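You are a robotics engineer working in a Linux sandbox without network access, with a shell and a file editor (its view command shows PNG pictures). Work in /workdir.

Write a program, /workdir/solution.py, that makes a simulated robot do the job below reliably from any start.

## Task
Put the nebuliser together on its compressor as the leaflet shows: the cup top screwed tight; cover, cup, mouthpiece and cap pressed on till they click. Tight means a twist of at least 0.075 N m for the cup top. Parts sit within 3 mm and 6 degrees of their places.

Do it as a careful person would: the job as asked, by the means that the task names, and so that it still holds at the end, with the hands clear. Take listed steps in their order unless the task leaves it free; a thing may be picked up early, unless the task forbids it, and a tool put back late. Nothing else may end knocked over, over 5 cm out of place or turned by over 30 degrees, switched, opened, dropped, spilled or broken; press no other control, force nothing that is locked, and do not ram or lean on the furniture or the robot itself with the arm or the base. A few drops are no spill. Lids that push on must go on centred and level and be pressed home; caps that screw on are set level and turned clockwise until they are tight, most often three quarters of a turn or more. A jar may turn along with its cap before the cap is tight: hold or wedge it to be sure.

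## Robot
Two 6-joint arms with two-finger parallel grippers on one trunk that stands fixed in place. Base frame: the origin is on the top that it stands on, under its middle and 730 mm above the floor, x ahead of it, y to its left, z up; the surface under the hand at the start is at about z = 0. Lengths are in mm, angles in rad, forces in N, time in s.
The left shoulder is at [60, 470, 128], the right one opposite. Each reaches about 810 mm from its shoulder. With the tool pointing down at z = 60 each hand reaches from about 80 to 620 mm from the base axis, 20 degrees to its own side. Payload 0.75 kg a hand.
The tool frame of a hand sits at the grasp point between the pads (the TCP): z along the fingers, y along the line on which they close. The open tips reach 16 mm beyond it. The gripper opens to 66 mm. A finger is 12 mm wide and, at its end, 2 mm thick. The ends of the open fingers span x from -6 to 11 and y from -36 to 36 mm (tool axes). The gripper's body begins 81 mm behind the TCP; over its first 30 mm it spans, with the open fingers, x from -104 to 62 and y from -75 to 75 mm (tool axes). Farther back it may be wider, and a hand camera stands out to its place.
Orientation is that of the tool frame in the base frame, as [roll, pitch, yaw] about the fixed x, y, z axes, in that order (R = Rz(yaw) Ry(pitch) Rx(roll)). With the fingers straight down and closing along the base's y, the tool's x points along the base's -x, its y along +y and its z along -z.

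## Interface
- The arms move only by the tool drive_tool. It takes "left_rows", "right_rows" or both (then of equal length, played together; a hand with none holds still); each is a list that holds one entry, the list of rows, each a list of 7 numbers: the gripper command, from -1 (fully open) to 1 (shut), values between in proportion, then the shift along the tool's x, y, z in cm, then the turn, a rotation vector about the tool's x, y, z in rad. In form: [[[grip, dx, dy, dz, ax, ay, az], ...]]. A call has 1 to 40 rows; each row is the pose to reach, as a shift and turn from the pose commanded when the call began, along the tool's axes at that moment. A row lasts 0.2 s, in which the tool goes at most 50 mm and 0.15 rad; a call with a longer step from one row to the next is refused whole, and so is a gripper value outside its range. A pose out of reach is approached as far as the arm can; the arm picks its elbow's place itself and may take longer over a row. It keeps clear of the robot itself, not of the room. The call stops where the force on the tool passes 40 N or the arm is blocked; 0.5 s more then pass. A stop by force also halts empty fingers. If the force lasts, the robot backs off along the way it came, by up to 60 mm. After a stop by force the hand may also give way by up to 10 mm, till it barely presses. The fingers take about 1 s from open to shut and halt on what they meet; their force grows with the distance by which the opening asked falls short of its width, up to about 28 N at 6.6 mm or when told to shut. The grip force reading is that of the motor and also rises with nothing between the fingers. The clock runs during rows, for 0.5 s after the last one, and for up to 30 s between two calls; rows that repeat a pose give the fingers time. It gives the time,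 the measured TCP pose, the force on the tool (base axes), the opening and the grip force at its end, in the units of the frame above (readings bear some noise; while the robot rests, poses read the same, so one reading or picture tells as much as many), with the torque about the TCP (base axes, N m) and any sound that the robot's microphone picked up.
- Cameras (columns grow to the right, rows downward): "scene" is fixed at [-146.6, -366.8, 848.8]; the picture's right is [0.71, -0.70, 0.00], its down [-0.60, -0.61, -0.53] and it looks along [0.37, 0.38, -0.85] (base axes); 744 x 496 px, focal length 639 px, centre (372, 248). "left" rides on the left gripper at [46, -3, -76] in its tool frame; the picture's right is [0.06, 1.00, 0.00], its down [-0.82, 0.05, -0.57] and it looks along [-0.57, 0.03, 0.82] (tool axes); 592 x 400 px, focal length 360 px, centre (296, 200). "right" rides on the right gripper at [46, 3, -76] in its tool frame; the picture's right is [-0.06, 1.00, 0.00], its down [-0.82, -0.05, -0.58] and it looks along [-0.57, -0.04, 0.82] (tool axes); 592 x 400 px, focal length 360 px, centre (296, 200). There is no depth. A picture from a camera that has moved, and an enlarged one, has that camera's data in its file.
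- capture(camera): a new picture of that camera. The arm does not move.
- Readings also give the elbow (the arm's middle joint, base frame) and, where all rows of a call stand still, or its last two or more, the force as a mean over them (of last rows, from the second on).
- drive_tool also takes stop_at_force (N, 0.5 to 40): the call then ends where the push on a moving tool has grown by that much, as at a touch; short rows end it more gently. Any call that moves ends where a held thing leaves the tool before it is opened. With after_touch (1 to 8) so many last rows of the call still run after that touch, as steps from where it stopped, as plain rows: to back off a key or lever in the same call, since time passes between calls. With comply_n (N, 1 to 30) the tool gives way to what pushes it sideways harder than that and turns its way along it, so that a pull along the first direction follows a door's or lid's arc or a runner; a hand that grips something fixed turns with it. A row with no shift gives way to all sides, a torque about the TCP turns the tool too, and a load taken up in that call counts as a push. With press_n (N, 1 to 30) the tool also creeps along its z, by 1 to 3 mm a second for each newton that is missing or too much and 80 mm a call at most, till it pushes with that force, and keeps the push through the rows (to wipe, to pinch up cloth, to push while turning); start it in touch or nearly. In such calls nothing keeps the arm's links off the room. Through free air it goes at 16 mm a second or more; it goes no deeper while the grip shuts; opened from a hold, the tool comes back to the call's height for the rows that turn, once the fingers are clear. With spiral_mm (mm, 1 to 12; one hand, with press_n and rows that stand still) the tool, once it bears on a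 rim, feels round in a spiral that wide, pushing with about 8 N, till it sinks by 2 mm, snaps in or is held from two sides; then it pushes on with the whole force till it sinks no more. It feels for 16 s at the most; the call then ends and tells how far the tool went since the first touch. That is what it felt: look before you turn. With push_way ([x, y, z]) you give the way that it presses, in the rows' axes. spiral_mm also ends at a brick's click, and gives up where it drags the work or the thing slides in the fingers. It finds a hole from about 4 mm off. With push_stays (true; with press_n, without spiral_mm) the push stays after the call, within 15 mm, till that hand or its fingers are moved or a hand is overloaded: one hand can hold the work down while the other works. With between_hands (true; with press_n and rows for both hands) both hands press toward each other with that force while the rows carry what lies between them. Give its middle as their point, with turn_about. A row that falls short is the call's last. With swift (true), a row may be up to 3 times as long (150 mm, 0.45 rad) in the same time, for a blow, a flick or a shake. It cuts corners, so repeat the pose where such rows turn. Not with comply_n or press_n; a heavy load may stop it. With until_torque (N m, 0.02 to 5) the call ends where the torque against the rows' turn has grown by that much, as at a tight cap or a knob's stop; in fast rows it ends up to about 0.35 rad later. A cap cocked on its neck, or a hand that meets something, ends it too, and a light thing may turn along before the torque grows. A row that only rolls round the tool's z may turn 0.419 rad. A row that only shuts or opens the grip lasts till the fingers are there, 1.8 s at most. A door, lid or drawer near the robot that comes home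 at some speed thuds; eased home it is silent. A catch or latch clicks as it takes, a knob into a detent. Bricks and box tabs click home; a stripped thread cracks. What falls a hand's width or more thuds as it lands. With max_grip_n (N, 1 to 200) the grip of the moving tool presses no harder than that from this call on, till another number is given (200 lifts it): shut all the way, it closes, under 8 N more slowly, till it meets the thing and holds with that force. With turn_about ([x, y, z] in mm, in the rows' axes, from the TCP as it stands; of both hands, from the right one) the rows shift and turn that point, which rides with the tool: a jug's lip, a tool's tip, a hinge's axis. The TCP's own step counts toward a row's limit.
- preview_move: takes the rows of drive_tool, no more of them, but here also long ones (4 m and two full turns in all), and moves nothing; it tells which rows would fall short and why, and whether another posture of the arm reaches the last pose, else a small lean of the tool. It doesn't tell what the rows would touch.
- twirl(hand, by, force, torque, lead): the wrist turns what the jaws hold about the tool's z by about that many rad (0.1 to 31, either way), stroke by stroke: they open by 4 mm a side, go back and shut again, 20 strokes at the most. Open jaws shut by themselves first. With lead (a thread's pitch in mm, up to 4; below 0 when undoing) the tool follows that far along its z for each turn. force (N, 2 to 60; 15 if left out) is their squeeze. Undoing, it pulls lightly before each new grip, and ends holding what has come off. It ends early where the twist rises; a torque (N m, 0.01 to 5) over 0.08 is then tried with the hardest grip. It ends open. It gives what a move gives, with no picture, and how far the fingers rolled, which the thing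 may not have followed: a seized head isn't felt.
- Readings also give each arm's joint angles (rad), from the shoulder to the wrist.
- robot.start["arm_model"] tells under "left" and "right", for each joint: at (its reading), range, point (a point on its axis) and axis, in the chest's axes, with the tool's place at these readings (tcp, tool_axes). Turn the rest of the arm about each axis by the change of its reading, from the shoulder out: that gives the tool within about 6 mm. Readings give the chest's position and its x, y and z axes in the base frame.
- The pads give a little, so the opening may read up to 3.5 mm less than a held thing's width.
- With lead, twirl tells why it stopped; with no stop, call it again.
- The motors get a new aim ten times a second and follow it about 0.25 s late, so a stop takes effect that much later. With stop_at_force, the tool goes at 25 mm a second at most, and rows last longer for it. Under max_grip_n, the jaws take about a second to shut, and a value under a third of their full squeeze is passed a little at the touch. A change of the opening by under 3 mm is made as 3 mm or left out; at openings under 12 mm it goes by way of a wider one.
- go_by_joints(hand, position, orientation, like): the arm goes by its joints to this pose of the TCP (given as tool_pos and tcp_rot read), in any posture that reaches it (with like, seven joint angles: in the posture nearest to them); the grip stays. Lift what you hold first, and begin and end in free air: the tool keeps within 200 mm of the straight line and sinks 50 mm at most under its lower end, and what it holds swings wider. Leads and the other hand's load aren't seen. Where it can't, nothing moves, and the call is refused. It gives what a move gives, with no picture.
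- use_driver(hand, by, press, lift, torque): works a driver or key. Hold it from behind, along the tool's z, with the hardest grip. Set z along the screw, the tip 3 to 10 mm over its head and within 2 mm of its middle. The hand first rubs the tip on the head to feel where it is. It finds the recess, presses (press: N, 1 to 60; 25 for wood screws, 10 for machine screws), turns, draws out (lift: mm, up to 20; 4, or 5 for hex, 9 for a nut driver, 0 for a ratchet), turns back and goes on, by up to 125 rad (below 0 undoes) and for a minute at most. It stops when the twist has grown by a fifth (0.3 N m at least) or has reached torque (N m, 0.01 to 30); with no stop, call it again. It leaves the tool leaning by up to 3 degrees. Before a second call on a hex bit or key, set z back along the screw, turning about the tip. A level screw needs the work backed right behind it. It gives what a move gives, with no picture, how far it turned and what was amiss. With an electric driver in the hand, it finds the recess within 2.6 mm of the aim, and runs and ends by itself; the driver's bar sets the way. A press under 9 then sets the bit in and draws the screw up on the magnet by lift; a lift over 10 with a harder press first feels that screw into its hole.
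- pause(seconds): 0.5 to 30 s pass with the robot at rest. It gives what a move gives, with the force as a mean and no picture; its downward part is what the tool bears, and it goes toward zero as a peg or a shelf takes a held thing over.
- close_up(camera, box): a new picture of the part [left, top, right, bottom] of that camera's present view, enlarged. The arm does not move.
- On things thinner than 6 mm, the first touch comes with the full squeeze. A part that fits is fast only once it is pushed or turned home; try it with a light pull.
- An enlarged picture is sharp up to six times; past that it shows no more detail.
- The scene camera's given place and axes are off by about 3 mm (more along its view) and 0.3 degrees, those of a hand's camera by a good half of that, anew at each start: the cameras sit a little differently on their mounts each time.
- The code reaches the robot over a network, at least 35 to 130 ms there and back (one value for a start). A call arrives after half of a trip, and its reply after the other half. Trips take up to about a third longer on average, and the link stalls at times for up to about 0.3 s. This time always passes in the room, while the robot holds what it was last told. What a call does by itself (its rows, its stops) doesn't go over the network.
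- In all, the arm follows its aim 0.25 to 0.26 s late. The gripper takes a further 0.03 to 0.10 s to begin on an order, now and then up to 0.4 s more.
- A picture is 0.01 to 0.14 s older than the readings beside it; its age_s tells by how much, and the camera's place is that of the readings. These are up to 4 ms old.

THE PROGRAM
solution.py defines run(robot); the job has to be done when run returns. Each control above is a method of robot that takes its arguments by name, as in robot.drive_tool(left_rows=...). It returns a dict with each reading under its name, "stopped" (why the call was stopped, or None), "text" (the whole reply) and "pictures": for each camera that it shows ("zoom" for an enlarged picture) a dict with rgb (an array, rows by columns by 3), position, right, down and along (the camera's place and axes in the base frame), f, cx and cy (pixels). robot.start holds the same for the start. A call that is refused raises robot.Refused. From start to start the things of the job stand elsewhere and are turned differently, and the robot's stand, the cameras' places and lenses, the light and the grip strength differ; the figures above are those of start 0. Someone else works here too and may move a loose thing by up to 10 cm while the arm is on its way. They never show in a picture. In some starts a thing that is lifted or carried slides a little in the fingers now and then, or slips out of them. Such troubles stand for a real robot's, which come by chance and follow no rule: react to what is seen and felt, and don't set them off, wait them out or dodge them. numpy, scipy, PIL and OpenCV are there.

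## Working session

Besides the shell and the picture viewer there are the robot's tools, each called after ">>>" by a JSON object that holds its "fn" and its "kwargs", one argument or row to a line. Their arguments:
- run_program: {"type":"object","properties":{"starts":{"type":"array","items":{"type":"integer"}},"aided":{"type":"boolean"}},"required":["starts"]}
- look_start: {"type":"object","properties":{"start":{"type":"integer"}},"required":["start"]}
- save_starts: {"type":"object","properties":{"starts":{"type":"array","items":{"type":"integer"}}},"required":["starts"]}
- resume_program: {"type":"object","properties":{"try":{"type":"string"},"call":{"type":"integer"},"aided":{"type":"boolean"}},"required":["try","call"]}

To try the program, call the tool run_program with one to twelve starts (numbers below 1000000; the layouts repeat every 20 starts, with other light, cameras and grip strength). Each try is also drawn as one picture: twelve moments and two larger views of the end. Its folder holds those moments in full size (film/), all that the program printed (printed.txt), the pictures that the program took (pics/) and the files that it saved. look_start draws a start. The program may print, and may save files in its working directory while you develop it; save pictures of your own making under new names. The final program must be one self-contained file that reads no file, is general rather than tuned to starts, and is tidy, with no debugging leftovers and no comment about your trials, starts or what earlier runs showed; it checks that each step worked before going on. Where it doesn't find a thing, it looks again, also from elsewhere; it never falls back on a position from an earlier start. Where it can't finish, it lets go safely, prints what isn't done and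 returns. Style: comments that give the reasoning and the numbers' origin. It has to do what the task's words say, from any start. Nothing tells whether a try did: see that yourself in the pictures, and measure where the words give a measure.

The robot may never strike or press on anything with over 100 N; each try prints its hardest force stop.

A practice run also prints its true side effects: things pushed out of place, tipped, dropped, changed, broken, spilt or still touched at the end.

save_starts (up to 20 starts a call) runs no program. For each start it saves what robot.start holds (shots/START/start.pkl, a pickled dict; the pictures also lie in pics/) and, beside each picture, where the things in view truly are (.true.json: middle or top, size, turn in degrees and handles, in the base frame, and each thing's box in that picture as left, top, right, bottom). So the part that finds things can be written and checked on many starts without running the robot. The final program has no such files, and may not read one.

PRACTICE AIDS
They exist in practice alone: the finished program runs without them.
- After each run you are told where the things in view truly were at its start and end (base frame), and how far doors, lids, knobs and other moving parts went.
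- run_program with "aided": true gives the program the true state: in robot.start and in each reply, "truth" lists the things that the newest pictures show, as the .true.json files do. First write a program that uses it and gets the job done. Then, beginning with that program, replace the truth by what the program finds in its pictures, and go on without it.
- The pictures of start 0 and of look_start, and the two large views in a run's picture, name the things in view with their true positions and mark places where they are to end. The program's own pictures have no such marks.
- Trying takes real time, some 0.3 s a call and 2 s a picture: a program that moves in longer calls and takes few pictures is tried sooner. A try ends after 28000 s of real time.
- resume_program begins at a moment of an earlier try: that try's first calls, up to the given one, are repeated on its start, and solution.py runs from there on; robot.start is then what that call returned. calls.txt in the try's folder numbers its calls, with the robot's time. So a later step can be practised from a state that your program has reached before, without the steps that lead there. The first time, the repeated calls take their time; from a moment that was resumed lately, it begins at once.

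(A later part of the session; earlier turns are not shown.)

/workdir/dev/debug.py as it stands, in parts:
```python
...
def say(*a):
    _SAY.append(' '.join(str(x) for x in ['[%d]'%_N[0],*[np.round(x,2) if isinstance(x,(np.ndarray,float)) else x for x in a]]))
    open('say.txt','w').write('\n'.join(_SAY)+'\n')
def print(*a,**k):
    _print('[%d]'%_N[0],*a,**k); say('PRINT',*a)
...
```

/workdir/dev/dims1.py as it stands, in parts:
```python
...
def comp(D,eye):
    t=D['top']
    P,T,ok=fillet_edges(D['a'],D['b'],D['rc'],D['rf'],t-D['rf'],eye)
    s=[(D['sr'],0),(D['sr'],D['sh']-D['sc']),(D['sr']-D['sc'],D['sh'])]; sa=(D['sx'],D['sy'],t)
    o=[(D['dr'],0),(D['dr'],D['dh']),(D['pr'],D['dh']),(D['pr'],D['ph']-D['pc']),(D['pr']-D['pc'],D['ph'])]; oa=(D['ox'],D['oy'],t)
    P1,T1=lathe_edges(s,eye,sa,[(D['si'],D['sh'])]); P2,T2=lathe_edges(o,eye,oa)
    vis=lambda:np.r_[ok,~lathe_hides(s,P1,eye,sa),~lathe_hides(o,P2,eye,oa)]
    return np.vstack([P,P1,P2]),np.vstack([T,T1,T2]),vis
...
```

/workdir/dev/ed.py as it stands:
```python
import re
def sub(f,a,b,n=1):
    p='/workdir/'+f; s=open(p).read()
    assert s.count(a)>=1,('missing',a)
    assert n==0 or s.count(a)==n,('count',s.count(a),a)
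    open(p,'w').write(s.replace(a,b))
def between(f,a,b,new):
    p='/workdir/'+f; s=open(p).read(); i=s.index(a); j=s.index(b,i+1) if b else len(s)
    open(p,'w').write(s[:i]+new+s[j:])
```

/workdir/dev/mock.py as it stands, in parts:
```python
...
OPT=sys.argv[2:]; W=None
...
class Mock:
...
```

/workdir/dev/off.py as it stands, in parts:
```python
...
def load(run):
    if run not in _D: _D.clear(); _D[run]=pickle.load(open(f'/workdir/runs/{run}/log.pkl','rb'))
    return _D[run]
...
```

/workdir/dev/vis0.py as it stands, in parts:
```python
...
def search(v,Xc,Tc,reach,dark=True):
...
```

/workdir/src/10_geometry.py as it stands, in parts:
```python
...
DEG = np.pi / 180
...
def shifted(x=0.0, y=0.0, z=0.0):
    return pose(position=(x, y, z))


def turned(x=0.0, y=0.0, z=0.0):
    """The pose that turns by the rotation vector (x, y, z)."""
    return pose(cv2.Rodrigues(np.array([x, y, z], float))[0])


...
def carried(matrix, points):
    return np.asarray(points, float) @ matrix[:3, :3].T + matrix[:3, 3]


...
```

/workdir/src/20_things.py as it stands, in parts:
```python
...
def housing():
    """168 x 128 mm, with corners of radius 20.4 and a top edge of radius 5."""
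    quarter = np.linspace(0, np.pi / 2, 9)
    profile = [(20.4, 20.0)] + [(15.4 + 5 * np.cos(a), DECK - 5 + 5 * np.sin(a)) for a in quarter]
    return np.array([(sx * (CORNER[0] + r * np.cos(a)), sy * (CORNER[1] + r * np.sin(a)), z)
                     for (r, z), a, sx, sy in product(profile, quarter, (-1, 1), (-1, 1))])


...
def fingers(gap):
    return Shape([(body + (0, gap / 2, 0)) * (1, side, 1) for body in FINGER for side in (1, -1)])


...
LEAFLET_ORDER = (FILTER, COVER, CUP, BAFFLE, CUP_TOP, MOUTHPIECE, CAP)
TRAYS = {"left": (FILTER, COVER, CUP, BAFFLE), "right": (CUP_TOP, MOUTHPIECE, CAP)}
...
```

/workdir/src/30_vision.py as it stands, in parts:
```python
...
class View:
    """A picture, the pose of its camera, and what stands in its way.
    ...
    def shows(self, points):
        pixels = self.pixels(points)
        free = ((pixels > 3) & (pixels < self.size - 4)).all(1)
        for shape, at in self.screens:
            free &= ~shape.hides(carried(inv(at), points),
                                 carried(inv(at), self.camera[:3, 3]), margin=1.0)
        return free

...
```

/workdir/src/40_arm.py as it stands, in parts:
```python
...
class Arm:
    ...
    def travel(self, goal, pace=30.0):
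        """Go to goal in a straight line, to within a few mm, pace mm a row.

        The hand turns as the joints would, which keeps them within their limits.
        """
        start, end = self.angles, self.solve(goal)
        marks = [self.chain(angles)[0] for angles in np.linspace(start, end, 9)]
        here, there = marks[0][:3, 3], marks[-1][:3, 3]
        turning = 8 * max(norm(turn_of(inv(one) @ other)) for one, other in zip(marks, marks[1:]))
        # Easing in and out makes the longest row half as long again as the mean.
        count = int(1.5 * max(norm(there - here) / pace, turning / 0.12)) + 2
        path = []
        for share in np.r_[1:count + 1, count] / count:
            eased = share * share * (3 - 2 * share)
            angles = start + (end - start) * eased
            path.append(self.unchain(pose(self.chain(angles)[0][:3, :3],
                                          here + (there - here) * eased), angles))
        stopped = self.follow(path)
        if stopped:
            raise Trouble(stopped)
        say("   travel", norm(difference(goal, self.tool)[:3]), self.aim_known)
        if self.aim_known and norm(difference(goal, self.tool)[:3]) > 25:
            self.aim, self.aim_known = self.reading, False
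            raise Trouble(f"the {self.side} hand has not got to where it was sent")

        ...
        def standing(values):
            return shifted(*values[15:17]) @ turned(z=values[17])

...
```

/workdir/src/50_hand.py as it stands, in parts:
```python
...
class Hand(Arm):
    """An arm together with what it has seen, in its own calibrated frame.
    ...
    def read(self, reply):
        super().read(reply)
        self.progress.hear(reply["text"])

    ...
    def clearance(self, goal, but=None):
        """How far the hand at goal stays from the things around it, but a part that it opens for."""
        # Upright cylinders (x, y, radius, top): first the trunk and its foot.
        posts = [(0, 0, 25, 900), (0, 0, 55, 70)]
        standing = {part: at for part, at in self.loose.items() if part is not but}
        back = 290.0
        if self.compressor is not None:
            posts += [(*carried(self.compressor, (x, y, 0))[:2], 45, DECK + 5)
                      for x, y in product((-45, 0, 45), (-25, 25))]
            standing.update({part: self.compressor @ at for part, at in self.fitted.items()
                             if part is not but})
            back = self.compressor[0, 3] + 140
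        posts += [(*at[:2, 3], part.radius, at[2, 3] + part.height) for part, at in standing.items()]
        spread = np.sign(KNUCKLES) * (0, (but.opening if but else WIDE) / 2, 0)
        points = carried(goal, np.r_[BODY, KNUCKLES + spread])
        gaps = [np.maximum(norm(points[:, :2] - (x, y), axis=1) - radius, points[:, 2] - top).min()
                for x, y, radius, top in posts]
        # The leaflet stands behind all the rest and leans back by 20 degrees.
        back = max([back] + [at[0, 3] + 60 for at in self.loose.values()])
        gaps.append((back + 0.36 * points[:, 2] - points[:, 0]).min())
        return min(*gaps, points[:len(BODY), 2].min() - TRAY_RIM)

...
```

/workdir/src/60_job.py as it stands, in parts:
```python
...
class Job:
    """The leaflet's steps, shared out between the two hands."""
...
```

>>> {"fn": "run_program", "kwargs": {
  "starts": [74,42,81,82,84,86,87,88,89,90,91,92],
  "aided": true
}}

```text
start 74: the program ran to its end; ended at 789 s after 524 calls; force stops 0; side effects: none; picture: runs/030_start74/film.png
truly, at the start (base frame, mm): nebuliser compressor middle [304.0, -12.0, 49.0], turned 114.0 degrees; air filter middle [238.0, 166.0, 15.0], turned -88.0 degrees; baffle middle [336.0, 255.0, 29.0], turned -88.0 degrees; filter cover middle [240.0, 250.0, 18.0], turned -88.0 degrees; nebuliser cup middle [336.0, 175.0, 32.0], turned -88.0 degrees; cup top middle [346.0, -227.0, 27.0], turned -87.0 degrees; mouthpiece middle [310.0, -313.0, 29.0], turned -87.0 degrees; valve cap middle [241.0, -223.0, 12.0], turned -83.0 degrees; filter tray middle [289.0, 209.0, 7.0], turned -88.0 degrees; nebuliser leaflet middle [542.0, 20.0, 133.0], turned -95.0 degrees; mouthpiece tray middle [300.0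, -269.0, 7.0], turned -87.0 degrees
truly, at the end (base frame, mm): nebuliser compressor middle [301.0, -11.0, 49.0], turned 113.0 degrees; filter cover middle [314.0, -54.0, 94.0], turned -107.0 degrees; nebuliser cup middle [285.0, 26.0, 112.0], turned -106.0 degrees; cup top middle [285.0, 26.0, 151.0], turned 114.0 degrees; mouthpiece middle [305.0, 34.0, 182.0], turned 111.0 degrees; valve cap middle [285.0, 26.0, 204.0], turned -51.0 degrees; mouthpiece tray middle [300.0, -270.0, 7.0], turned -87.0 degrees; filter tray middle [289.0, 210.0, 7.0], turned -88.0 degrees
[524] The nebuliser is put together.
[524] cpu 84 wall 930

start 42: the program ran to its end; ended at 680 s after 466 calls; force stops 0; side effects: none; picture: runs/030_start42/film.png
truly, at the start (base frame, mm): nebuliser compressor middle [273.0, -58.0, 49.0], turned -64.0 degrees; air filter middle [287.0, 149.0, 15.0], turned -89.0 degrees; baffle middle [385.0, 237.0, 29.0], turned -89.0 degrees; filter cover middle [289.0, 233.0, 18.0], turned -89.0 degrees; nebuliser cup middle [385.0, 157.0, 32.0], turned -89.0 degrees; cup top middle [343.0, -248.0, 27.0], turned -94.0 degrees; mouthpiece middle [297.0, -329.0, 29.0], turned -94.0 degrees; mouthpiece tray middle [292.0, -284.0, 7.0], turned -94.0 degrees; filter tray middle [338.0, 192.0, 7.0], turned -89.0 degrees; nebuliser leaflet middle [614.0, -12.0, 133.0], turned -89.0 degrees
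truly, at the end (base frame, mm): nebuliser compressor middle [272.0, -59.0, 49.0], turned -65.0 degrees; baffle middle [290.0, -95.0, 134.0], turned -93.0 degrees; filter cover middle [258.0, -16.0, 94.0], turned -112.0 degrees; nebuliser cup middle [290.0, -95.0, 112.0], turned -113.0 degrees; cup top middle [290.0, -95.0, 151.0], turned 131.0 degrees; mouthpiece middle [270.0, -104.0, 182.0], turned -65.0 degrees; valve cap middle [290.0, -94.0, 204.0], turned -84.0 degrees; mouthpiece tray middle [292.0, -284.0, 7.0], turned -94.0 degrees; filter tray middle [337.0, 192.0, 7.0], turned -89.0 degrees
[466] The nebuliser is put together.
[466] cpu 59 wall 793

start 81: the program ran to its end; ended at 727 s after 531 calls; force stops 0; side effects: none; picture: runs/030_start81/film.png
truly, at the start (base frame, mm): nebuliser compressor middle [294.0, -89.0, 49.0], turned -180.0 degrees; air filter middle [287.0, 130.0, 15.0], turned -90.0 degrees; baffle middle [387.0, 216.0, 29.0], turned -90.0 degrees; filter cover middle [291.0, 214.0, 18.0], turned -90.0 degrees; nebuliser cup middle [385.0, 136.0, 32.0], turned -90.0 degrees; cup top middle [357.0, -267.0, 27.0], turned -101.0 degrees; mouthpiece middle [301.0, -342.0, 29.0], turned -101.0 degrees; valve cap middle [256.0, -238.0, 12.0], turned -97.0 degrees; mouthpiece tray middle [302.0, -297.0, 7.0], turned -101.0 degrees; filter tray middle [339.0, 172.0, 7.0], turned -90.0 degrees; nebuliser leaflet middle [579.0, -102.0, 133.0], turned -89.0 degrees
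truly, at the end (base frame, mm): nebuliser compressor middle [294.0, -89.0, 49.0], turned -180.0 degrees; baffle middle [254.0, -89.0, 134.0], turned -123.0 degrees; filter cover middle [339.0, -93.0, 94.0], turned -78.0 degrees; nebuliser cup middle [254.0, -89.0, 112.0], turned -115.0 degrees; cup top middle [254.0, -89.0, 151.0], turned 108.0 degrees; mouthpiece middle [253.0, -68.0, 182.0], turned -180.0 degrees; valve cap middle [253.0, -90.0, 204.0], turned -83.0 degrees; mouthpiece tray middle [302.0, -297.0, 7.0], turned -101.0 degrees; filter tray middle [339.0, 172.0, 7.0], turned -90.0 degrees; nebuliser leaflet middle [579.0, -102.0, 133.0], turned -89.0 degrees
[531] The nebuliser is put together.
[531] cpu 72 wall 848

start 82: the program ran to its end; ended at 656 s after 485 calls; force stops 0; side effects: none; picture: runs/030_start82/film.png
truly, at the start (base frame, mm): nebuliser compressor middle [273.0, -58.0, 49.0], turned -64.0 degrees; air filter middle [287.0, 149.0, 15.0], turned -89.0 degrees; baffle middle [385.0, 237.0, 29.0], turned -89.0 degrees; filter cover middle [289.0, 233.0, 18.0], turned -89.0 degrees; nebuliser cup middle [385.0, 157.0, 32.0], turned -89.0 degrees; cup top middle [343.0, -248.0, 27.0], turned -94.0 degrees; mouthpiece middle [297.0, -329.0, 29.0], turned -94.0 degrees; valve cap middle [240.0, -232.0, 12.0], turned -90.0 degrees; filter tray middle [338.0, 192.0, 7.0], turned -89.0 degrees; mouthpiece tray middle [292.0, -284.0, 7.0], turned -94.0 degrees; nebuliser leaflet middle [614.0, -12.0, 133.0], turned -89.0 degrees
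truly, at the end (base frame, mm): nebuliser compressor middle [273.0, -58.0, 49.0], turned -64.0 degrees; baffle middle [290.0, -94.0, 134.0], turned -92.0 degrees; filter cover middle [257.0, -15.0, 94.0], turned -111.0 degrees; nebuliser cup middle [290.0, -94.0, 112.0], turned -112.0 degrees; cup top middle [290.0, -94.0, 151.0], turned 73.0 degrees; mouthpiece middle [271.0, -103.0, 181.0], turned -65.0 degrees; valve cap middle [290.0, -94.0, 204.0], turned -84.0 degrees; mouthpiece tray middle [292.0, -285.0, 7.0], turned -94.0 degrees; filter tray middle [338.0, 192.0, 7.0], turned -89.0 degrees
[485] The nebuliser is put together.
[485] cpu 67 wall 784

start 84: the program ran to its end; ended at 653 s after 485 calls; force stops 0; side effects: none; picture: runs/030_start84/film.png
truly, at the start (base frame, mm): nebuliser compressor middle [185.0, -64.0, 49.0], turned -112.0 degrees; air filter middle [211.0, 172.0, 15.0], turned -95.0 degrees; baffle middle [318.0, 249.0, 29.0], turned -95.0 degrees; filter cover middle [222.0, 255.0, 18.0], turned -95.0 degrees; nebuliser cup middle [309.0, 170.0, 32.0], turned -95.0 degrees; cup top middle [286.0, -250.0, 27.0], turned -90.0 degrees; mouthpiece middle [246.0, -334.0, 29.0], turned -90.0 degrees; valve cap middle [182.0, -242.0, 12.0], turned -86.0 degrees; nebuliser leaflet middle [467.0, -146.0, 133.0], turned -92.0 degrees; filter tray middle [266.0, 209.0, 7.0], turned -95.0 degrees; mouthpiece tray middle [238.0, -290.0, 7.0], turned -90.0 degrees
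truly, at the end (base frame, mm): nebuliser compressor middle [185.0, -64.0, 49.0], turned -112.0 degrees; baffle middle [170.0, -101.0, 134.0], turned -123.0 degrees; filter cover middle [207.0, -24.0, 94.0], turned -147.0 degrees; nebuliser cup middle [170.0, -101.0, 112.0], turned -122.0 degrees; cup top middle [170.0, -101.0, 151.0], turned 89.0 degrees; mouthpiece middle [150.0, -92.0, 181.0], turned -113.0 degrees; valve cap middle [170.0, -101.0, 204.0], turned -74.0 degrees; mouthpiece tray middle [238.0, -290.0, 7.0], turned -90.0 degrees; filter tray middle [266.0, 210.0, 7.0], turned -95.0 degrees; nebuliser leaflet middle [467.0, -146.0, 133.0], turned -92.0 degrees
[485] The nebuliser is put together.
[485] cpu 63 wall 795

start 86: the program ran to its end; ended at 702 s after 496 calls; force stops 0; side effects: none; picture: runs/030_start86/film.png
truly, at the start (base frame, mm): nebuliser compressor middle [174.0, -75.0, 49.0], turned 170.0 degrees; air filter middle [200.0, 152.0, 15.0], turned -86.0 degrees; baffle middle [295.0, 244.0, 29.0], turned -86.0 degrees; filter cover middle [199.0, 236.0, 18.0], turned -86.0 degrees; nebuliser cup middle [298.0, 164.0, 32.0], turned -86.0 degrees; cup top middle [328.0, -287.0, 27.0], turned -97.0 degrees; mouthpiece middle [278.0, -365.0, 29.0], turned -97.0 degrees; valve cap middle [226.0, -265.0, 12.0], turned -93.0 degrees; nebuliser leaflet middle [496.0, 32.0, 133.0], turned -93.0 degrees; filter tray middle [249.0, 198.0, 7.0], turned -86.0 degrees; mouthpiece tray middle [275.0, -320.0, 7.0], turned -97.0 degrees
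truly, at the end (base frame, mm): nebuliser compressor middle [174.0, -75.0, 49.0], turned 171.0 degrees; baffle middle [135.0, -69.0, 134.0], turned -124.0 degrees; filter cover middle [217.0, -88.0, 94.0], turned -88.0 degrees; nebuliser cup middle [134.0, -69.0, 112.0], turned -117.0 degrees; cup top middle [134.0, -69.0, 151.0], turned 157.0 degrees; mouthpiece middle [138.0, -47.0, 181.0], turned 171.0 degrees; valve cap middle [134.0, -68.0, 204.0], turned -65.0 degrees; mouthpiece tray middle [276.0, -320.0, 7.0], turned -97.0 degrees; filter tray middle [248.0, 199.0, 7.0], turned -86.0 degrees; nebuliser leaflet middle [496.0, 32.0, 133.0], turned -93.0 degrees
[496] The nebuliser is put together.
[496] cpu 71 wall 814

start 87: the program ran to its end; ended at 696 s after 488 calls; force stops 0; side effects: none; picture: runs/030_start87/film.png
truly, at the start (base frame, mm): nebuliser compressor middle [320.0, -76.0, 49.0], turned -84.0 degrees; air filter middle [295.0, 170.0, 15.0], turned -85.0 degrees; baffle middle [387.0, 264.0, 29.0], turned -85.0 degrees; filter cover middle [292.0, 254.0, 18.0], turned -85.0 degrees; nebuliser cup middle [392.0, 184.0, 32.0], turned -85.0 degrees; cup top middle [403.0, -294.0, 27.0], turned -98.0 degrees; mouthpiece middle [353.0, -371.0, 29.0], turned -98.0 degrees; valve cap middle [301.0, -271.0, 12.0], turned -93.0 degrees; filter tray middle [343.0, 216.0, 7.0], turned -85.0 degrees; mouthpiece tray middle [350.0, -327.0, 7.0], turned -98.0 degrees; nebuliser leaflet middle [610.0, 33.0, 133.0], turned -83.0 degrees
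truly, at the end (base frame, mm): nebuliser compressor middle [320.0, -76.0, 49.0], turned -84.0 degrees; baffle middle [324.0, -116.0, 134.0], turned -88.0 degrees; filter cover middle [320.0, -31.0, 94.0], turned -106.0 degrees; nebuliser cup middle [324.0, -116.0, 112.0], turned -81.0 degrees; cup top middle [324.0, -116.0, 151.0], turned 128.0 degrees; mouthpiece middle [302.0, -119.0, 181.0], turned -84.0 degrees; valve cap middle [324.0, -116.0, 204.0], turned -79.0 degrees; mouthpiece tray middle [351.0, -325.0, 7.0], turned -98.0 degrees; filter tray middle [343.0, 217.0, 7.0], turned -85.0 degrees
[488] The nebuliser is put together.
[488] cpu 73 wall 819

start 88: the program ran to its end; ended at 676 s after 476 calls; force stops 0; side effects: none; picture: runs/030_start88/film.png
truly, at the start (base frame, mm): nebuliser compressor middle [213.0, -18.0, 49.0], turned -130.0 degrees; air filter middle [249.0, 174.0, 15.0], turned -83.0 degrees; baffle middle [337.0, 272.0, 29.0], turned -83.0 degrees; filter cover middle [242.0, 258.0, 18.0], turned -83.0 degrees; nebuliser cup middle [345.0, 192.0, 32.0], turned -83.0 degrees; cup top middle [351.0, -234.0, 27.0], turned -93.0 degrees; mouthpiece middle [307.0, -316.0, 29.0], turned -93.0 degrees; valve cap middle [247.0, -220.0, 12.0], turned -89.0 degrees; nebuliser leaflet middle [545.0, 7.0, 133.0], turned -88.0 degrees; mouthpiece tray middle [301.0, -272.0, 7.0], turned -93.0 degrees; filter tray middle [295.0, 222.0, 7.0], turned -83.0 degrees
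truly, at the end (base frame, mm): nebuliser compressor middle [213.0, -19.0, 49.0], turned -130.0 degrees; baffle middle [188.0, -50.0, 134.0], turned -133.0 degrees; filter cover middle [246.0, 13.0, 94.0], turned -112.0 degrees; nebuliser cup middle [188.0, -49.0, 112.0], turned -104.0 degrees; cup top middle [188.0, -49.0, 151.0], turned 151.0 degrees; mouthpiece middle [171.0, -36.0, 181.0], turned -130.0 degrees; valve cap middle [188.0, -49.0, 204.0], turned -68.0 degrees; mouthpiece tray middle [301.0, -272.0, 7.0], turned -93.0 degrees; filter tray middle [295.0, 223.0, 7.0], turned -83.0 degrees
[476] The nebuliser is put together.
[476] cpu 56 wall 767

start 89: the program ran to its end; ended at 688 s after 499 calls; force stops 0; side effects: none; picture: runs/030_start89/film.png
truly, at the start (base frame, mm): nebuliser compressor middle [205.0, -86.0, 49.0], turned -87.0 degrees; air filter middle [212.0, 164.0, 15.0], turned -90.0 degrees; baffle middle [312.0, 250.0, 29.0], turned -90.0 degrees; filter cover middle [216.0, 248.0, 18.0], turned -90.0 degrees; nebuliser cup middle [310.0, 170.0, 32.0], turned -90.0 degrees; cup top middle [292.0, -250.0, 27.0], turned -88.0 degrees; mouthpiece middle [255.0, -335.0, 29.0], turned -88.0 degrees; valve cap middle [188.0, -245.0, 12.0], turned -84.0 degrees; filter tray middle [264.0, 206.0, 7.0], turned -90.0 degrees; nebuliser leaflet middle [519.0, -18.0, 133.0], turned -94.0 degrees; mouthpiece tray middle [245.0, -291.0, 7.0], turned -88.0 degrees
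truly, at the end (base frame, mm): nebuliser compressor middle [205.0, -86.0, 49.0], turned -87.0 degrees; baffle middle [208.0, -126.0, 134.0], turned -90.0 degrees; filter cover middle [208.0, -41.0, 94.0], turned -108.0 degrees; nebuliser cup middle [208.0, -126.0, 112.0], turned -87.0 degrees; cup top middle [208.0, -126.0, 151.0], turned 84.0 degrees; mouthpiece middle [186.0, -127.0, 181.0], turned -87.0 degrees; valve cap middle [208.0, -126.0, 204.0], turned -88.0 degrees; mouthpiece tray middle [246.0, -291.0, 7.0], turned -88.0 degrees; filter tray middle [264.0, 206.0, 7.0], turned -90.0 degrees
[499] The nebuliser is put together.
[499] cpu 62 wall 821

start 90: the program ran to its end; ended at 689 s after 483 calls; force stops 0; side effects: none; picture: runs/030_start90/film.png
truly, at the start (base frame, mm): nebuliser compressor middle [369.0, -68.0, 49.0], turned -75.0 degrees; air filter middle [310.0, 165.0, 15.0], turned -80.0 degrees; baffle middle [393.0, 268.0, 29.0], turned -80.0 degrees; filter cover middle [299.0, 249.0, 18.0], turned -80.0 degrees; nebuliser cup middle [406.0, 189.0, 32.0], turned -80.0 degrees; cup top middle [389.0, -288.0, 27.0], turned -100.0 degrees; mouthpiece middle [335.0, -363.0, 29.0], turned -100.0 degrees; valve cap middle [288.0, -261.0, 12.0], turned -96.0 degrees; filter tray middle [354.0, 216.0, 7.0], turned -80.0 degrees; mouthpiece tray middle [335.0, -319.0, 7.0], turned -100.0 degrees; nebuliser leaflet middle [603.0, -153.0, 133.0], turned -93.0 degrees
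truly, at the end (base frame, mm): nebuliser compressor middle [369.0, -69.0, 49.0], turned -76.0 degrees; baffle middle [379.0, -108.0, 134.0], turned -77.0 degrees; filter cover middle [363.0, -24.0, 94.0], turned -96.0 degrees; nebuliser cup middle [379.0, -108.0, 112.0], turned -74.0 degrees; cup top middle [379.0, -108.0, 151.0], turned 99.0 degrees; mouthpiece middle [358.0, -113.0, 181.0], turned -76.0 degrees; valve cap middle [379.0, -108.0, 204.0], turned -89.0 degrees; mouthpiece tray middle [335.0, -319.0, 7.0], turned -100.0 degrees; filter tray middle [354.0, 217.0, 7.0], turned -80.0 degrees; nebuliser leaflet middle [603.0, -153.0, 133.0], turned -93.0 degrees
[483] The nebuliser is put together.
[483] cpu 74 wall 797

start 91: the program ran to its end; ended at 679 s after 488 calls; force stops 0; side effects: none; picture: runs/030_start91/film.png
truly, at the start (base frame, mm): nebuliser compressor middle [155.0, -9.0, 49.0], turned -88.0 degrees; air filter middle [79.0, 159.0, 15.0], turned -92.0 degrees; baffle middle [182.0, 242.0, 29.0], turned -92.0 degrees; filter cover middle [86.0, 243.0, 18.0], turned -92.0 degrees; nebuliser cup middle [177.0, 162.0, 32.0], turned -92.0 degrees; cup top middle [162.0, -215.0, 27.0], turned -99.0 degrees; mouthpiece middle [110.0, -292.0, 29.0], turned -99.0 degrees; valve cap middle [60.0, -191.0, 12.0], turned -94.0 degrees; nebuliser leaflet middle [386.0, -23.0, 133.0], turned -96.0 degrees; filter tray middle [132.0, 199.0, 7.0], turned -92.0 degrees; mouthpiece tray middle [108.0, -247.0, 7.0], turned -99.0 degrees
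truly, at the end (base frame, mm): nebuliser compressor middle [155.0, -10.0, 49.0], turned -89.0 degrees; baffle middle [156.0, -50.0, 134.0], turned -110.0 degrees; filter cover middle [159.0, 35.0, 94.0], turned -86.0 degrees; nebuliser cup middle [156.0, -50.0, 112.0], turned -97.0 degrees; cup top middle [156.0, -50.0, 151.0], turned 91.0 degrees; mouthpiece middle [134.0, -50.0, 181.0], turned -88.0 degrees; valve cap middle [156.0, -50.0, 204.0], turned -114.0 degrees; mouthpiece tray middle [108.0, -248.0, 7.0], turned -99.0 degrees; filter tray middle [132.0, 200.0, 7.0], turned -92.0 degrees; nebuliser leaflet middle [386.0, -23.0, 133.0], turned -96.0 degrees
[488] The nebuliser is put together.
[488] cpu 67 wall 809

start 92: the program ran to its end; ended at 627 s after 478 calls; force stops 0; side effects: none; picture: runs/030_start92/film.png
truly, at the start (base frame, mm): nebuliser compressor middle [206.0, 2.0, 49.0], turned -109.0 degrees; air filter middle [140.0, 194.0, 15.0], turned -90.0 degrees; baffle middle [240.0, 280.0, 29.0], turned -90.0 degrees; filter cover middle [144.0, 278.0, 18.0], turned -90.0 degrees; nebuliser cup middle [238.0, 200.0, 32.0], turned -90.0 degrees; cup top middle [242.0, -189.0, 27.0], turned -81.0 degrees; mouthpiece middle [216.0, -279.0, 29.0], turned -81.0 degrees; valve cap middle [137.0, -198.0, 12.0], turned -76.0 degrees; nebuliser leaflet middle [465.0, 14.0, 133.0], turned -95.0 degrees; mouthpiece tray middle [201.0, -237.0, 7.0], turned -81.0 degrees; filter tray middle [192.0, 236.0, 7.0], turned -90.0 degrees
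truly, at the end (base frame, mm): nebuliser compressor middle [206.0, 2.0, 49.0], turned -109.0 degrees; baffle middle [193.0, -36.0, 134.0], turned -106.0 degrees; filter cover middle [225.0, 43.0, 94.0], turned -90.0 degrees; nebuliser cup middle [193.0, -36.0, 112.0], turned -109.0 degrees; cup top middle [193.0, -36.0, 151.0], turned 115.0 degrees; mouthpiece middle [173.0, -28.0, 181.0], turned -109.0 degrees; valve cap middle [194.0, -35.0, 204.0], turned -78.0 degrees; mouthpiece tray middle [201.0, -237.0, 7.0], turned -81.0 degrees; filter tray middle [192.0, 236.0, 7.0], turned -90.0 degrees; nebuliser leaflet middle [465.0, 14.0, 133.0], turned -95.0 degrees
[478] The nebuliser is put together.
[478] cpu 59 wall 739
```

```bash
cd /workdir && grep -h " travel " runs/030_*/say.txt | awk '$4=="True"{print $3}' | sort -n | awk '{a[NR]=$1} END{print NR, a[int(NR/2)], a[int(NR*.9)], a[int(NR*.99)], a[NR-2],a[NR-1],a[NR]}'; cat > dev/audit.py <<'EOF'
"""things that move while not in the hand"""
import pickle,glob,sys,re,numpy as np
for d in sorted(sum((glob.glob(f'/workdir/runs/{a}*') for a in sys.argv[1:]),[])):
    L=pickle.load(open(d+'/log.pkl','rb'))['log']; o=[]; busy={}; part=None
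    for l in open(d+'/say.txt'):
        n=int(re.match(r'\[(\d+)',l)[1]); m=re.search(r'plan ([a-z ]+) ',l)
        if m: part=m[1]
        if ' gap ' in l and part: busy.setdefault(part,[n-2,9999])
        m=re.search(r'DONE (.*)',l)
        if m: busy[m[1]][1]=n
    last={}
    for n,(name,kw,r) in enumerate(L,1):
        for t in r.get('truth') or []:
            nm=t['name'].replace('nebuliser ',''); c=np.array(t['centre']); a,b=busy.get(nm,(-1,-1))
            if nm in last and not a<=n<=b and not a<=last[nm][2]<=b and (np.linalg.norm(c-last[nm][0])>3.5 or abs(t['tilt']-last[nm][1])>2): o.append('%d %s %.0fmm %d°'%(n,nm,np.linalg.norm(c-last[nm][0]),t['tilt']))
            last[nm]=(c,t['tilt'],n)
    H=[l.split()[0]+re.sub(' +',' ',l.split('[')[2].split(']')[0]) for l in open(d+'/say.txt') if ' hold ' in l and max(abs(float(x)) for x in l.split('[')[2].split(']')[0].split())>4]
    print(d[-11:],o[:8],H)
EOF
python3 dev/audit.py 028 029 030 | cut -c1-260
```

```text
1551 1.4 2.47 4.51 5.77 5.86 5.92
028_start46 [] []
028_start54 [] []
028_start56 [] []
028_start61 [] []
028_start62 [] []
028_start64 [] []
028_start65 ['20 air filter 53mm 0°'] ['[257] 0.9 -0.58 -5.31 -2.78 0.11 -0.19']
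028_start66 ['73 filter cover 60mm 0°'] ['[398] 0.44 -0.37 0.07 -0.47 0.44 4.56']
028_start67 [] []
028_start68 [] []
028_start69 [] []
028_start70 [] []
029_start71 [] []
029_start72 ['28 air filter 73mm 0°', '29 air filter 14mm 0°'] []
029_start73 [] []
029_start74 ['17 compressor 77mm 0°', '133 air filter 3mm 12°', '135 air filter 1mm 16°', '136 air filter 27mm 172°', '137 air filter 5mm 180°', '141 air filter 5mm 180°', '195 air filter 9mm 180°', '232 cup 2mm 5°'] ['[477] 0.52 -1.56 -5.78 -2. -0.24 2.3 ']
029_start75 [] []
029_start76 [] []
029_start77 [] ['[404] 0.36 0.03 0.65 0.35 -0.15 -5.38']
029_start78 [] ['[379] 0.7 1.57 -1.33 1.43 -0.54 -4.48']
029_start79 ['82 filter cover 98mm 0°'] []
029_start80 [] []
029_start83 ['68 filter cover 70mm 0°', '69 filter cover 13mm 0°'] []
029_start85 [] []
030_start42 [] []
030_start74 ['373 mouthpiece tray 4mm 0°'] ['[383] 1.07 4.28 0.2 0.91 -0.2 0.06', '[400]-0.42 0.28 -0.04 -0.39 0.45 -6.51']
030_start81 [] []
030_start82 ['259 cup top 56mm 0°'] []
030_start84 ['58 filter cover 99mm 0°'] []
030_start86 [] []
030_start87 [] []
030_start88 ['20 air filter 57mm 0°', '21 air filter 5mm 0°'] []
030_start89 [] []
030_start90 [] []
030_start91 [] []
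030_start92 [] []
```

```bash
cd /workdir && sed -i 's/self.tool)\[:3\]) > 25:/self.tool)[:3]) > 14:      # 6 mm is usual/' src/40_arm.py && grep -n "6 mm is usual" src/40_arm.py; cat dev/mock_extra.py; python3 - <<'EOF'
import pickle,glob,numpy as np
# where things were moved to, relative to their tray
for run,name,a,b in [('028_start65','air filter',17,24),('028_start66','filter cover',70,76),('029_start72','air filter',25,32),('029_start79','filter cover',79,86),('029_start83','filter cover',65,72),('030_start82','cup top',256,263),('030_start84','filter cover',55,62),('030_start88','air filter',17,24)]:
    L=pickle.load(open(f'/workdir/runs/{run}/log.pkl','rb'))['log']; T={}; o=[]
    for n,(nm,kw,r) in enumerate(L[:b],1):
        for t in r.get('truth') or []:
            if t['name']==name and name in T and np.linalg.norm(np.subtract(t['centre'],T[name]['centre']))>3: o.append((n,T[name]['centre'],T[name]['yaw'],t['centre'],t['yaw'],np.round(r['left_tool_pos' if t['centre'][1]>0 else 'right_tool_pos']).tolist() if 'left_tool_pos' in r else ''))
            T[t['name']]=t
    print(run,name,o,T['filter tray']['centre'],T['filter tray'].get('size'))
EOF
```

```text
223:        if self.aim_known and norm(difference(goal, self.tool)[:3]) > 14:      # 6 mm is usual
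028_start65 air filter [(20, [149.0, 166.0, 15.0], -96.0, [202.0, 159.0, 15.0], -97.0, [141.0, 207.0, 70.0])] [204.0, 203.0, 7.0] [190.0, 210.0, 14.0]
028_start66 filter cover [(73, [199.0, 236.0, 18.0], -86.0, [216.0, 178.0, 18.0], -89.0, [181.0, 269.0, 73.0])] [250.0, 198.0, 7.0] [190.0, 210.0, 14.0]
029_start72 air filter [(28, [140.0, 194.0, 15.0], -90.0, [175.0, 258.0, 15.0], -90.0, [130.0, 222.0, 72.0]), (29, [175.0, 258.0, 15.0], -90.0, [182.0, 270.0, 15.0], -90.0, '')] [192.0, 236.0, 7.0] [190.0, 210.0, 14.0]
029_start79 filter cover [(82, [288.0, 195.0, 18.0], -86.0, [283.0, 97.0, 18.0], -91.0, [264.0, 229.0, 71.0])] [338.0, 156.0, 7.0] [190.0, 210.0, 14.0]
029_start83 filter cover [(68, [140.0, 262.0, 18.0], -90.0, [143.0, 192.0, 18.0], -94.0, [124.0, 296.0, 77.0]), (69, [143.0, 192.0, 18.0], -94.0, [144.0, 179.0, 18.0], -94.0, '')] [188.0, 220.0, 7.0] [190.0, 210.0, 14.0]
030_start82 cup top [(259, [343.0, -248.0, 27.0], -94.0, [291.0, -268.0, 27.0], -94.0, [305.0, -258.0, 93.0])] [338.0, 192.0, 7.0] [190.0, 210.0, 14.0]
030_start84 filter cover [(58, [222.0, 255.0, 18.0], -95.0, [262.0, 164.0, 18.0], -98.0, [198.0, 279.0, 75.0])] [266.0, 209.0, 7.0] [190.0, 210.0, 14.0]
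030_start88 air filter [(20, [249.0, 174.0, 15.0], -83.0, [306.0, 172.0, 15.0], -85.0, [232.0, 203.0, 71.0]), (21, [306.0, 172.0, 15.0], -85.0, [311.0, 172.0, 15.0], -85.0, '')] [295.0, 222.0, 7.0] [190.0, 210.0, 14.0]cat: dev/mock_extra.py: No such file or directory
```

```bash
cd /workdir && cat > /tmp/e.py <<'EOF'
exec(open('/workdir/dev/ed.py').read())
sub('src/50_hand.py','''        posts += [(*at[:2, 3], part.radius, at[2, 3] + part.height) for part, at in standing.items()]
''','''        for part, at in standing.items():
            posts.append((*at[:2, 3], part.radius, at[2, 3] + part.height))
            if not part.round:   # two more for its spout
                posts += [(x, y, 15, z) for x, y, z in carried(at, [(0, -25, 37), (0, -47, 37)])]
''')
EOF
python3 /tmp/e.py; cat > dev/mock_extra.py <<'EOF'
_init=Mock.__init__; _reply=Mock.reply
def init(s,k):
    _init(s,k%20); s.rng=np.random.default_rng(k); s.todo=set(LEAFLET_ORDER) if 'parts' in OPT else set(); s.when=s.rng.integers(5,18) if 'comp' in OPT else -1
    s.T={}
    for f in glob.glob(f'/workdir/shots/{k%20}/**/*.true.json',recursive=True):
        J=json.load(open(f))
        for t in (J if isinstance(J,list) else J.get('things',J)): s.T[t['name']]=shifted(*t['centre'][:2])@turned(z=t['yaw']*DEG)
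def reply(s,*a,**k):
    if s.n==s.when:
        for _ in range(999):
            r,h=s.rng.uniform(50,100),s.rng.uniform(0,6.3); c=shifted(r*np.cos(h),r*np.sin(h))@s.comp
            P=carried(c,housing())
            if all((abs(carried(inv(s.T[t]),P)[:,:2])-(95,105)).max(1).min()>5 for t in('filter tray','mouthpiece tray')) and norm(P[:,:2],axis=1).min()>60 and P[:,0].max()<s.T['nebuliser leaflet'][0,3]-70: break
        print('   compressor',s.comp[:2,3],'->',c[:2,3]); s.comp=c
    for p in list(s.todo):
        if any(norm(a.out[:3,3]-s.at[p][:3,3]-(0,0,p.height/2))<85 for a in s.A.values()):
            s.todo.remove(p); tray=s.T['filter tray' if p in TRAYS['left'] else 'mouthpiece tray']
            if s.rng.random()<.5: continue
            def blobs(p,at): return [(at[:2,3],p.radius)]+([] if p.round else [(carried(at,(0,-y,0))[:2],14) for y in(25,46)])
            for _ in range(999):
                r,h=s.rng.uniform(50,100),s.rng.uniform(0,6.3); c=shifted(r*np.cos(h),r*np.sin(h))@s.at[p]
                if all((abs(carried(inv(tray),(*b,0))[:2])<np.array([88,98])-R).all() and all(norm(b-b2)>R+R2+10 for q in LEAFLET_ORDER if q is not p for b2,R2 in blobs(q,s.at[q])) for b,R in blobs(p,c)): s.at[p]=c; break
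    return _reply(s,*a,**k)
Mock.__init__=init; Mock.reply=reply
EOF
(timeout 560 python3 dev/mock.py "range(20)" extra parts > /tmp/o1 &  timeout 560 python3 dev/mock.py "range(20,50)" extra comp > /tmp/o2; wait); for f in /tmp/o1 /tmp/o2; do tr '\n' ' ' < $f | sed 's/layout/\n/g; s/The nebuliser is put together./OK/g; s/  */ /g' | cut -c1-330; done
```

```text
 0 OK calls 470 16s 
 1 OK calls 476 19s 
 2 OK calls 467 18s 
 3 OK calls 501 14s 
 4 OK calls 465 14s 
 5 OK calls 489 16s 
 6 OK calls 531 16s 
 7 OK calls 502 17s 
 8 OK calls 467 16s 
 9 OK calls 474 16s 
 10 OK calls 519 23s 
 11 OK calls 486 16s 
 12 OK calls 475 14s 
 13 OK calls 465 15s 
 14 OK calls 509 16s 
 15 OK calls 471 13s 
 16 OK calls 489 14s 
 17 OK calls 503 14s 
 18 OK calls 481 15s 
 19 OK calls 505 21s 

 20 compressor [207. -10.] -> [257.75 7.46] With the air filter: the compressor is no longer where it was OK calls 544 19s 
 21 compressor [294. -89.] -> [ 257.33 -129.25] OK calls 464 19s 
 22 compressor [273. -58.] -> [323.87 -26.25] With the air filter: the views of the compressor do not agree OK calls 476 19s 
 23 compressor [161. -5.] -> [223.07 21.41] OK calls 462 15s 
 24 compressor [185. -64.] -> [116.01 -94.23] With the air filter: the views of the compressor do not agree With the air filter: the compressor is not to be seen With the air filter: the compressor is not to be seen With the air filter: the compressor is not to be seen With the air filter: the compressor is not to be seen With t
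 25 compressor [182. -8.] -> [250.4 -7.13] With the air filter: the views of the compressor do not agree OK calls 506 17s 
 26 compressor [174. -75.] -> [230.21 -49.5 ] With the air filter: the compressor is no longer where it was OK calls 532 18s 
 27 compressor [320. -76.] -> [367.45 -30.58] OK calls 474 15s 
 28 compressor [213. -18.] -> [262.05 -1.95] With the air filter: the views of the compressor do not agree OK calls 475 17s 
 29 compressor [205. -86.] -> [130.32 -95.73] With the air filter: the compressor is no longer where it was With the air filter: the compressor is not to be seen With the air filter: the compressor is not to be seen With the air filter: the compressor is not to be seen With the air filter: the compressor is not to be seen With t
 30 compressor [369. -68.] -> [428.72 -28.76] OK calls 535 18s 
 31 compressor [155. -9.] -> [130.62 -56.49] With the air filter: the views of the compressor do not agree OK calls 470 16s 
 32 compressor [206. 2.] -> [302.8 -16.83] With the air filter: the views of the compressor do not agree OK calls 483 18s 
 33 compressor [161. -63.] -> [ 227.36 -104.8 ] With the air filter: the compressor is no longer where it was OK calls 529 15s 
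 34 compressor [304. -12.] -> [221.79 -4.43] OK calls 470 14s 
 35 compressor [257. -16.] -> [324.38 -43.9 ] OK calls 475 14s 
 36 compressor [306. -23.] -> [232.46 -40.34] OK calls 456 13s 
 37 compressor [217. -52.] -> [292.36 -17.01] With the cup top: a pose is out of the right arm's reach With the cup top: a pose is out of the right arm's reach With the cup top: a pose is out of the right arm's reach With the cup top: a pose is out of the right arm's reach With the cup top: a pose is out of the right arm's reach
 38 compressor [313. -75.] -> [ 388.02 -107.43] With the baffle: the left hand has no way to bring the baffle to its seat With the baffle: the left hand has no way to bring the baffle to its seat With the baffle: the left hand has no way to bring the baffle to its seat With the baffle: the left hand has no way to bring the baffl
 39 compressor [265. -99.] -> [315.45 -40.87] With the air filter: the compressor is no longer where it was OK calls 550 16s 
 40 compressor [207. -10.] -> [286.56 -38.96] With the air filter: the views of the compressor do not agree OK calls 487 21s 
 41 compressor [294. -89.] -> [355.99 -25.98] With the air filter: the views of the compressor do not agree OK calls 504 21s 
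 42 compressor [273. -58.] -> [343.36 -10.55] OK calls 476 12s 
 43 compressor [161. -5.] -> [212.77 1.57] With the air filter: the views of the compressor do not agree OK calls 474 15s 
 44 compressor [185. -64.] -> [132.56 -29.25] With the air filter: the views of the compressor do not agree OK calls 475 14s 
 45 compressor [182. -8.] -> [256.78 -23.9 ] With the air filter: the compressor is no longer where it was OK calls 532 19s 
 46 compressor [174. -75.] -> [166.14 -21.71] OK calls 499 14s 
 47 compressor [320. -76.] -> [234.26 -57.64] OK calls 462 12s 
 48 compressor [213. -18.] -> [165.04 -87.85] With the air filter: the views of the compressor do not agree OK calls 467 13s 
 49 compressor [205. -86.] -> [142.67 -36.39] OK calls 455 16s 
```

```bash
cd /workdir && cat >> dev/mock_extra.py <<'EOF'
if 'tb' in OPT:
    _po=Job.put_on; Job.ATTEMPTS=2
    def po(s,p):
        try: _po(s,p)
        except Trouble: print(''.join(l.split('\n')[0].split(',',1)[1] for l in traceback.format_tb(sys.exc_info()[2]))); raise
    Job.put_on=po
if 'vp' in OPT:
    _vp=Hand.viewpoint; Job.ATTEMPTS=2
    def vp(s,p,h,hd,l):
        g=_vp(s,p,h,hd,l)
        if h==170: print('   vp',s.side,p,g is not None and (g[:3,3],np.degrees(np.arccos(-g[2,2])),View(W.start['pictures'][s.side],g@s.mount,[(fingers(66),g)]).shows(carried(W.comp,[(-45,0,80),(40,0,80)]))))
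        return g
    Hand.viewpoint=vp
EOF
python3 dev/mock.py "[24,29]" extra comp vp | cut -c1-170 | awk '!s[$0]++'; python3 dev/mock.py "[37]" extra comp tb plan
```

```text
layout 24
   vp left [250. -50.  80.] (array([250.  ,  47.  , 265.25]), np.float64(7.000000000000024), array([ True,  True]))
   compressor [185. -64.] -> [116.01 -94.23]
With the air filter: the views of the compressor do not agree
   vp left [250. -50.  80.] (array([250.  ,  47.  , 265.25]), np.float64(7.000000000000024), array([False, False]))
   vp left [170. -50.  80.] (array([170.  ,  19.16, 265.  ]), np.float64(0.0), array([ True,  True]))
   vp right [250. -50.  80.] (array([ 250.  , -119.16,  265.  ]), np.float64(0.0), array([False, False]))
   vp right [170. -50.  80.] (array([ 170.  , -119.16,  265.  ]), np.float64(0.0), array([ True, False]))
   vp right [340. -50.  80.] (array([ 306.66, -174.43,  265.28]), np.float64(14.0), array([ True, False]))
   vp right [250.  60.  80.] (array([250.  , -37.  , 265.25]), np.float64(7.000000000000024), array([False, False]))
   vp right [ 250. -160.   80.] (array([ 250.  , -229.16,  265.  ]), np.float64(0.0), array([ True, False]))
   vp right [380.  50.  80.] (array([ 326.43, -149.94,  264.65]), np.float64(27.999999999999996), array([False, False]))
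   vp right [150.  80.  80.] (array([150.  , -17.  , 265.25]), np.float64(7.000000000000024), array([False, False]))
With the air filter: the compressor is not to be seen
Not done: air filter, filter cover, cup, baffle, cup top, mouthpiece, valve cap
   calls 81 5s
layout 29
   compressor [205. -86.] -> [130.32 -95.73]
With the air filter: the compressor is no longer where it was
   calls 130 5s
layout 37
   compressor [217. -52.] -> [292.36 -17.01]
   18 plan air filter -64.4 -69.2 12.0
   74 plan filter cover -60.4 -69.2 12.0
   121 plan cup -50.1 -60.4 12.0
   205 plan baffle -43.6 -60.4 16.0
   259 plan cup top 34.0 59.9 12.0
 line 28, in po line 1468, in put_on line 1391, in screw line 946, in move_over line 770, in travel line 671, in solve line 639, in unchain
With the cup top: a pose is out of the right arm's reach
 line 28, in po line 1468, in put_on line 1391, in screw line 946, in move_over line 770, in travel line 671, in solve line 639, in unchain
With the cup top: a pose is out of the right arm's reach
Not done: cup top, mouthpiece, valve cap
   calls 304 13s
```

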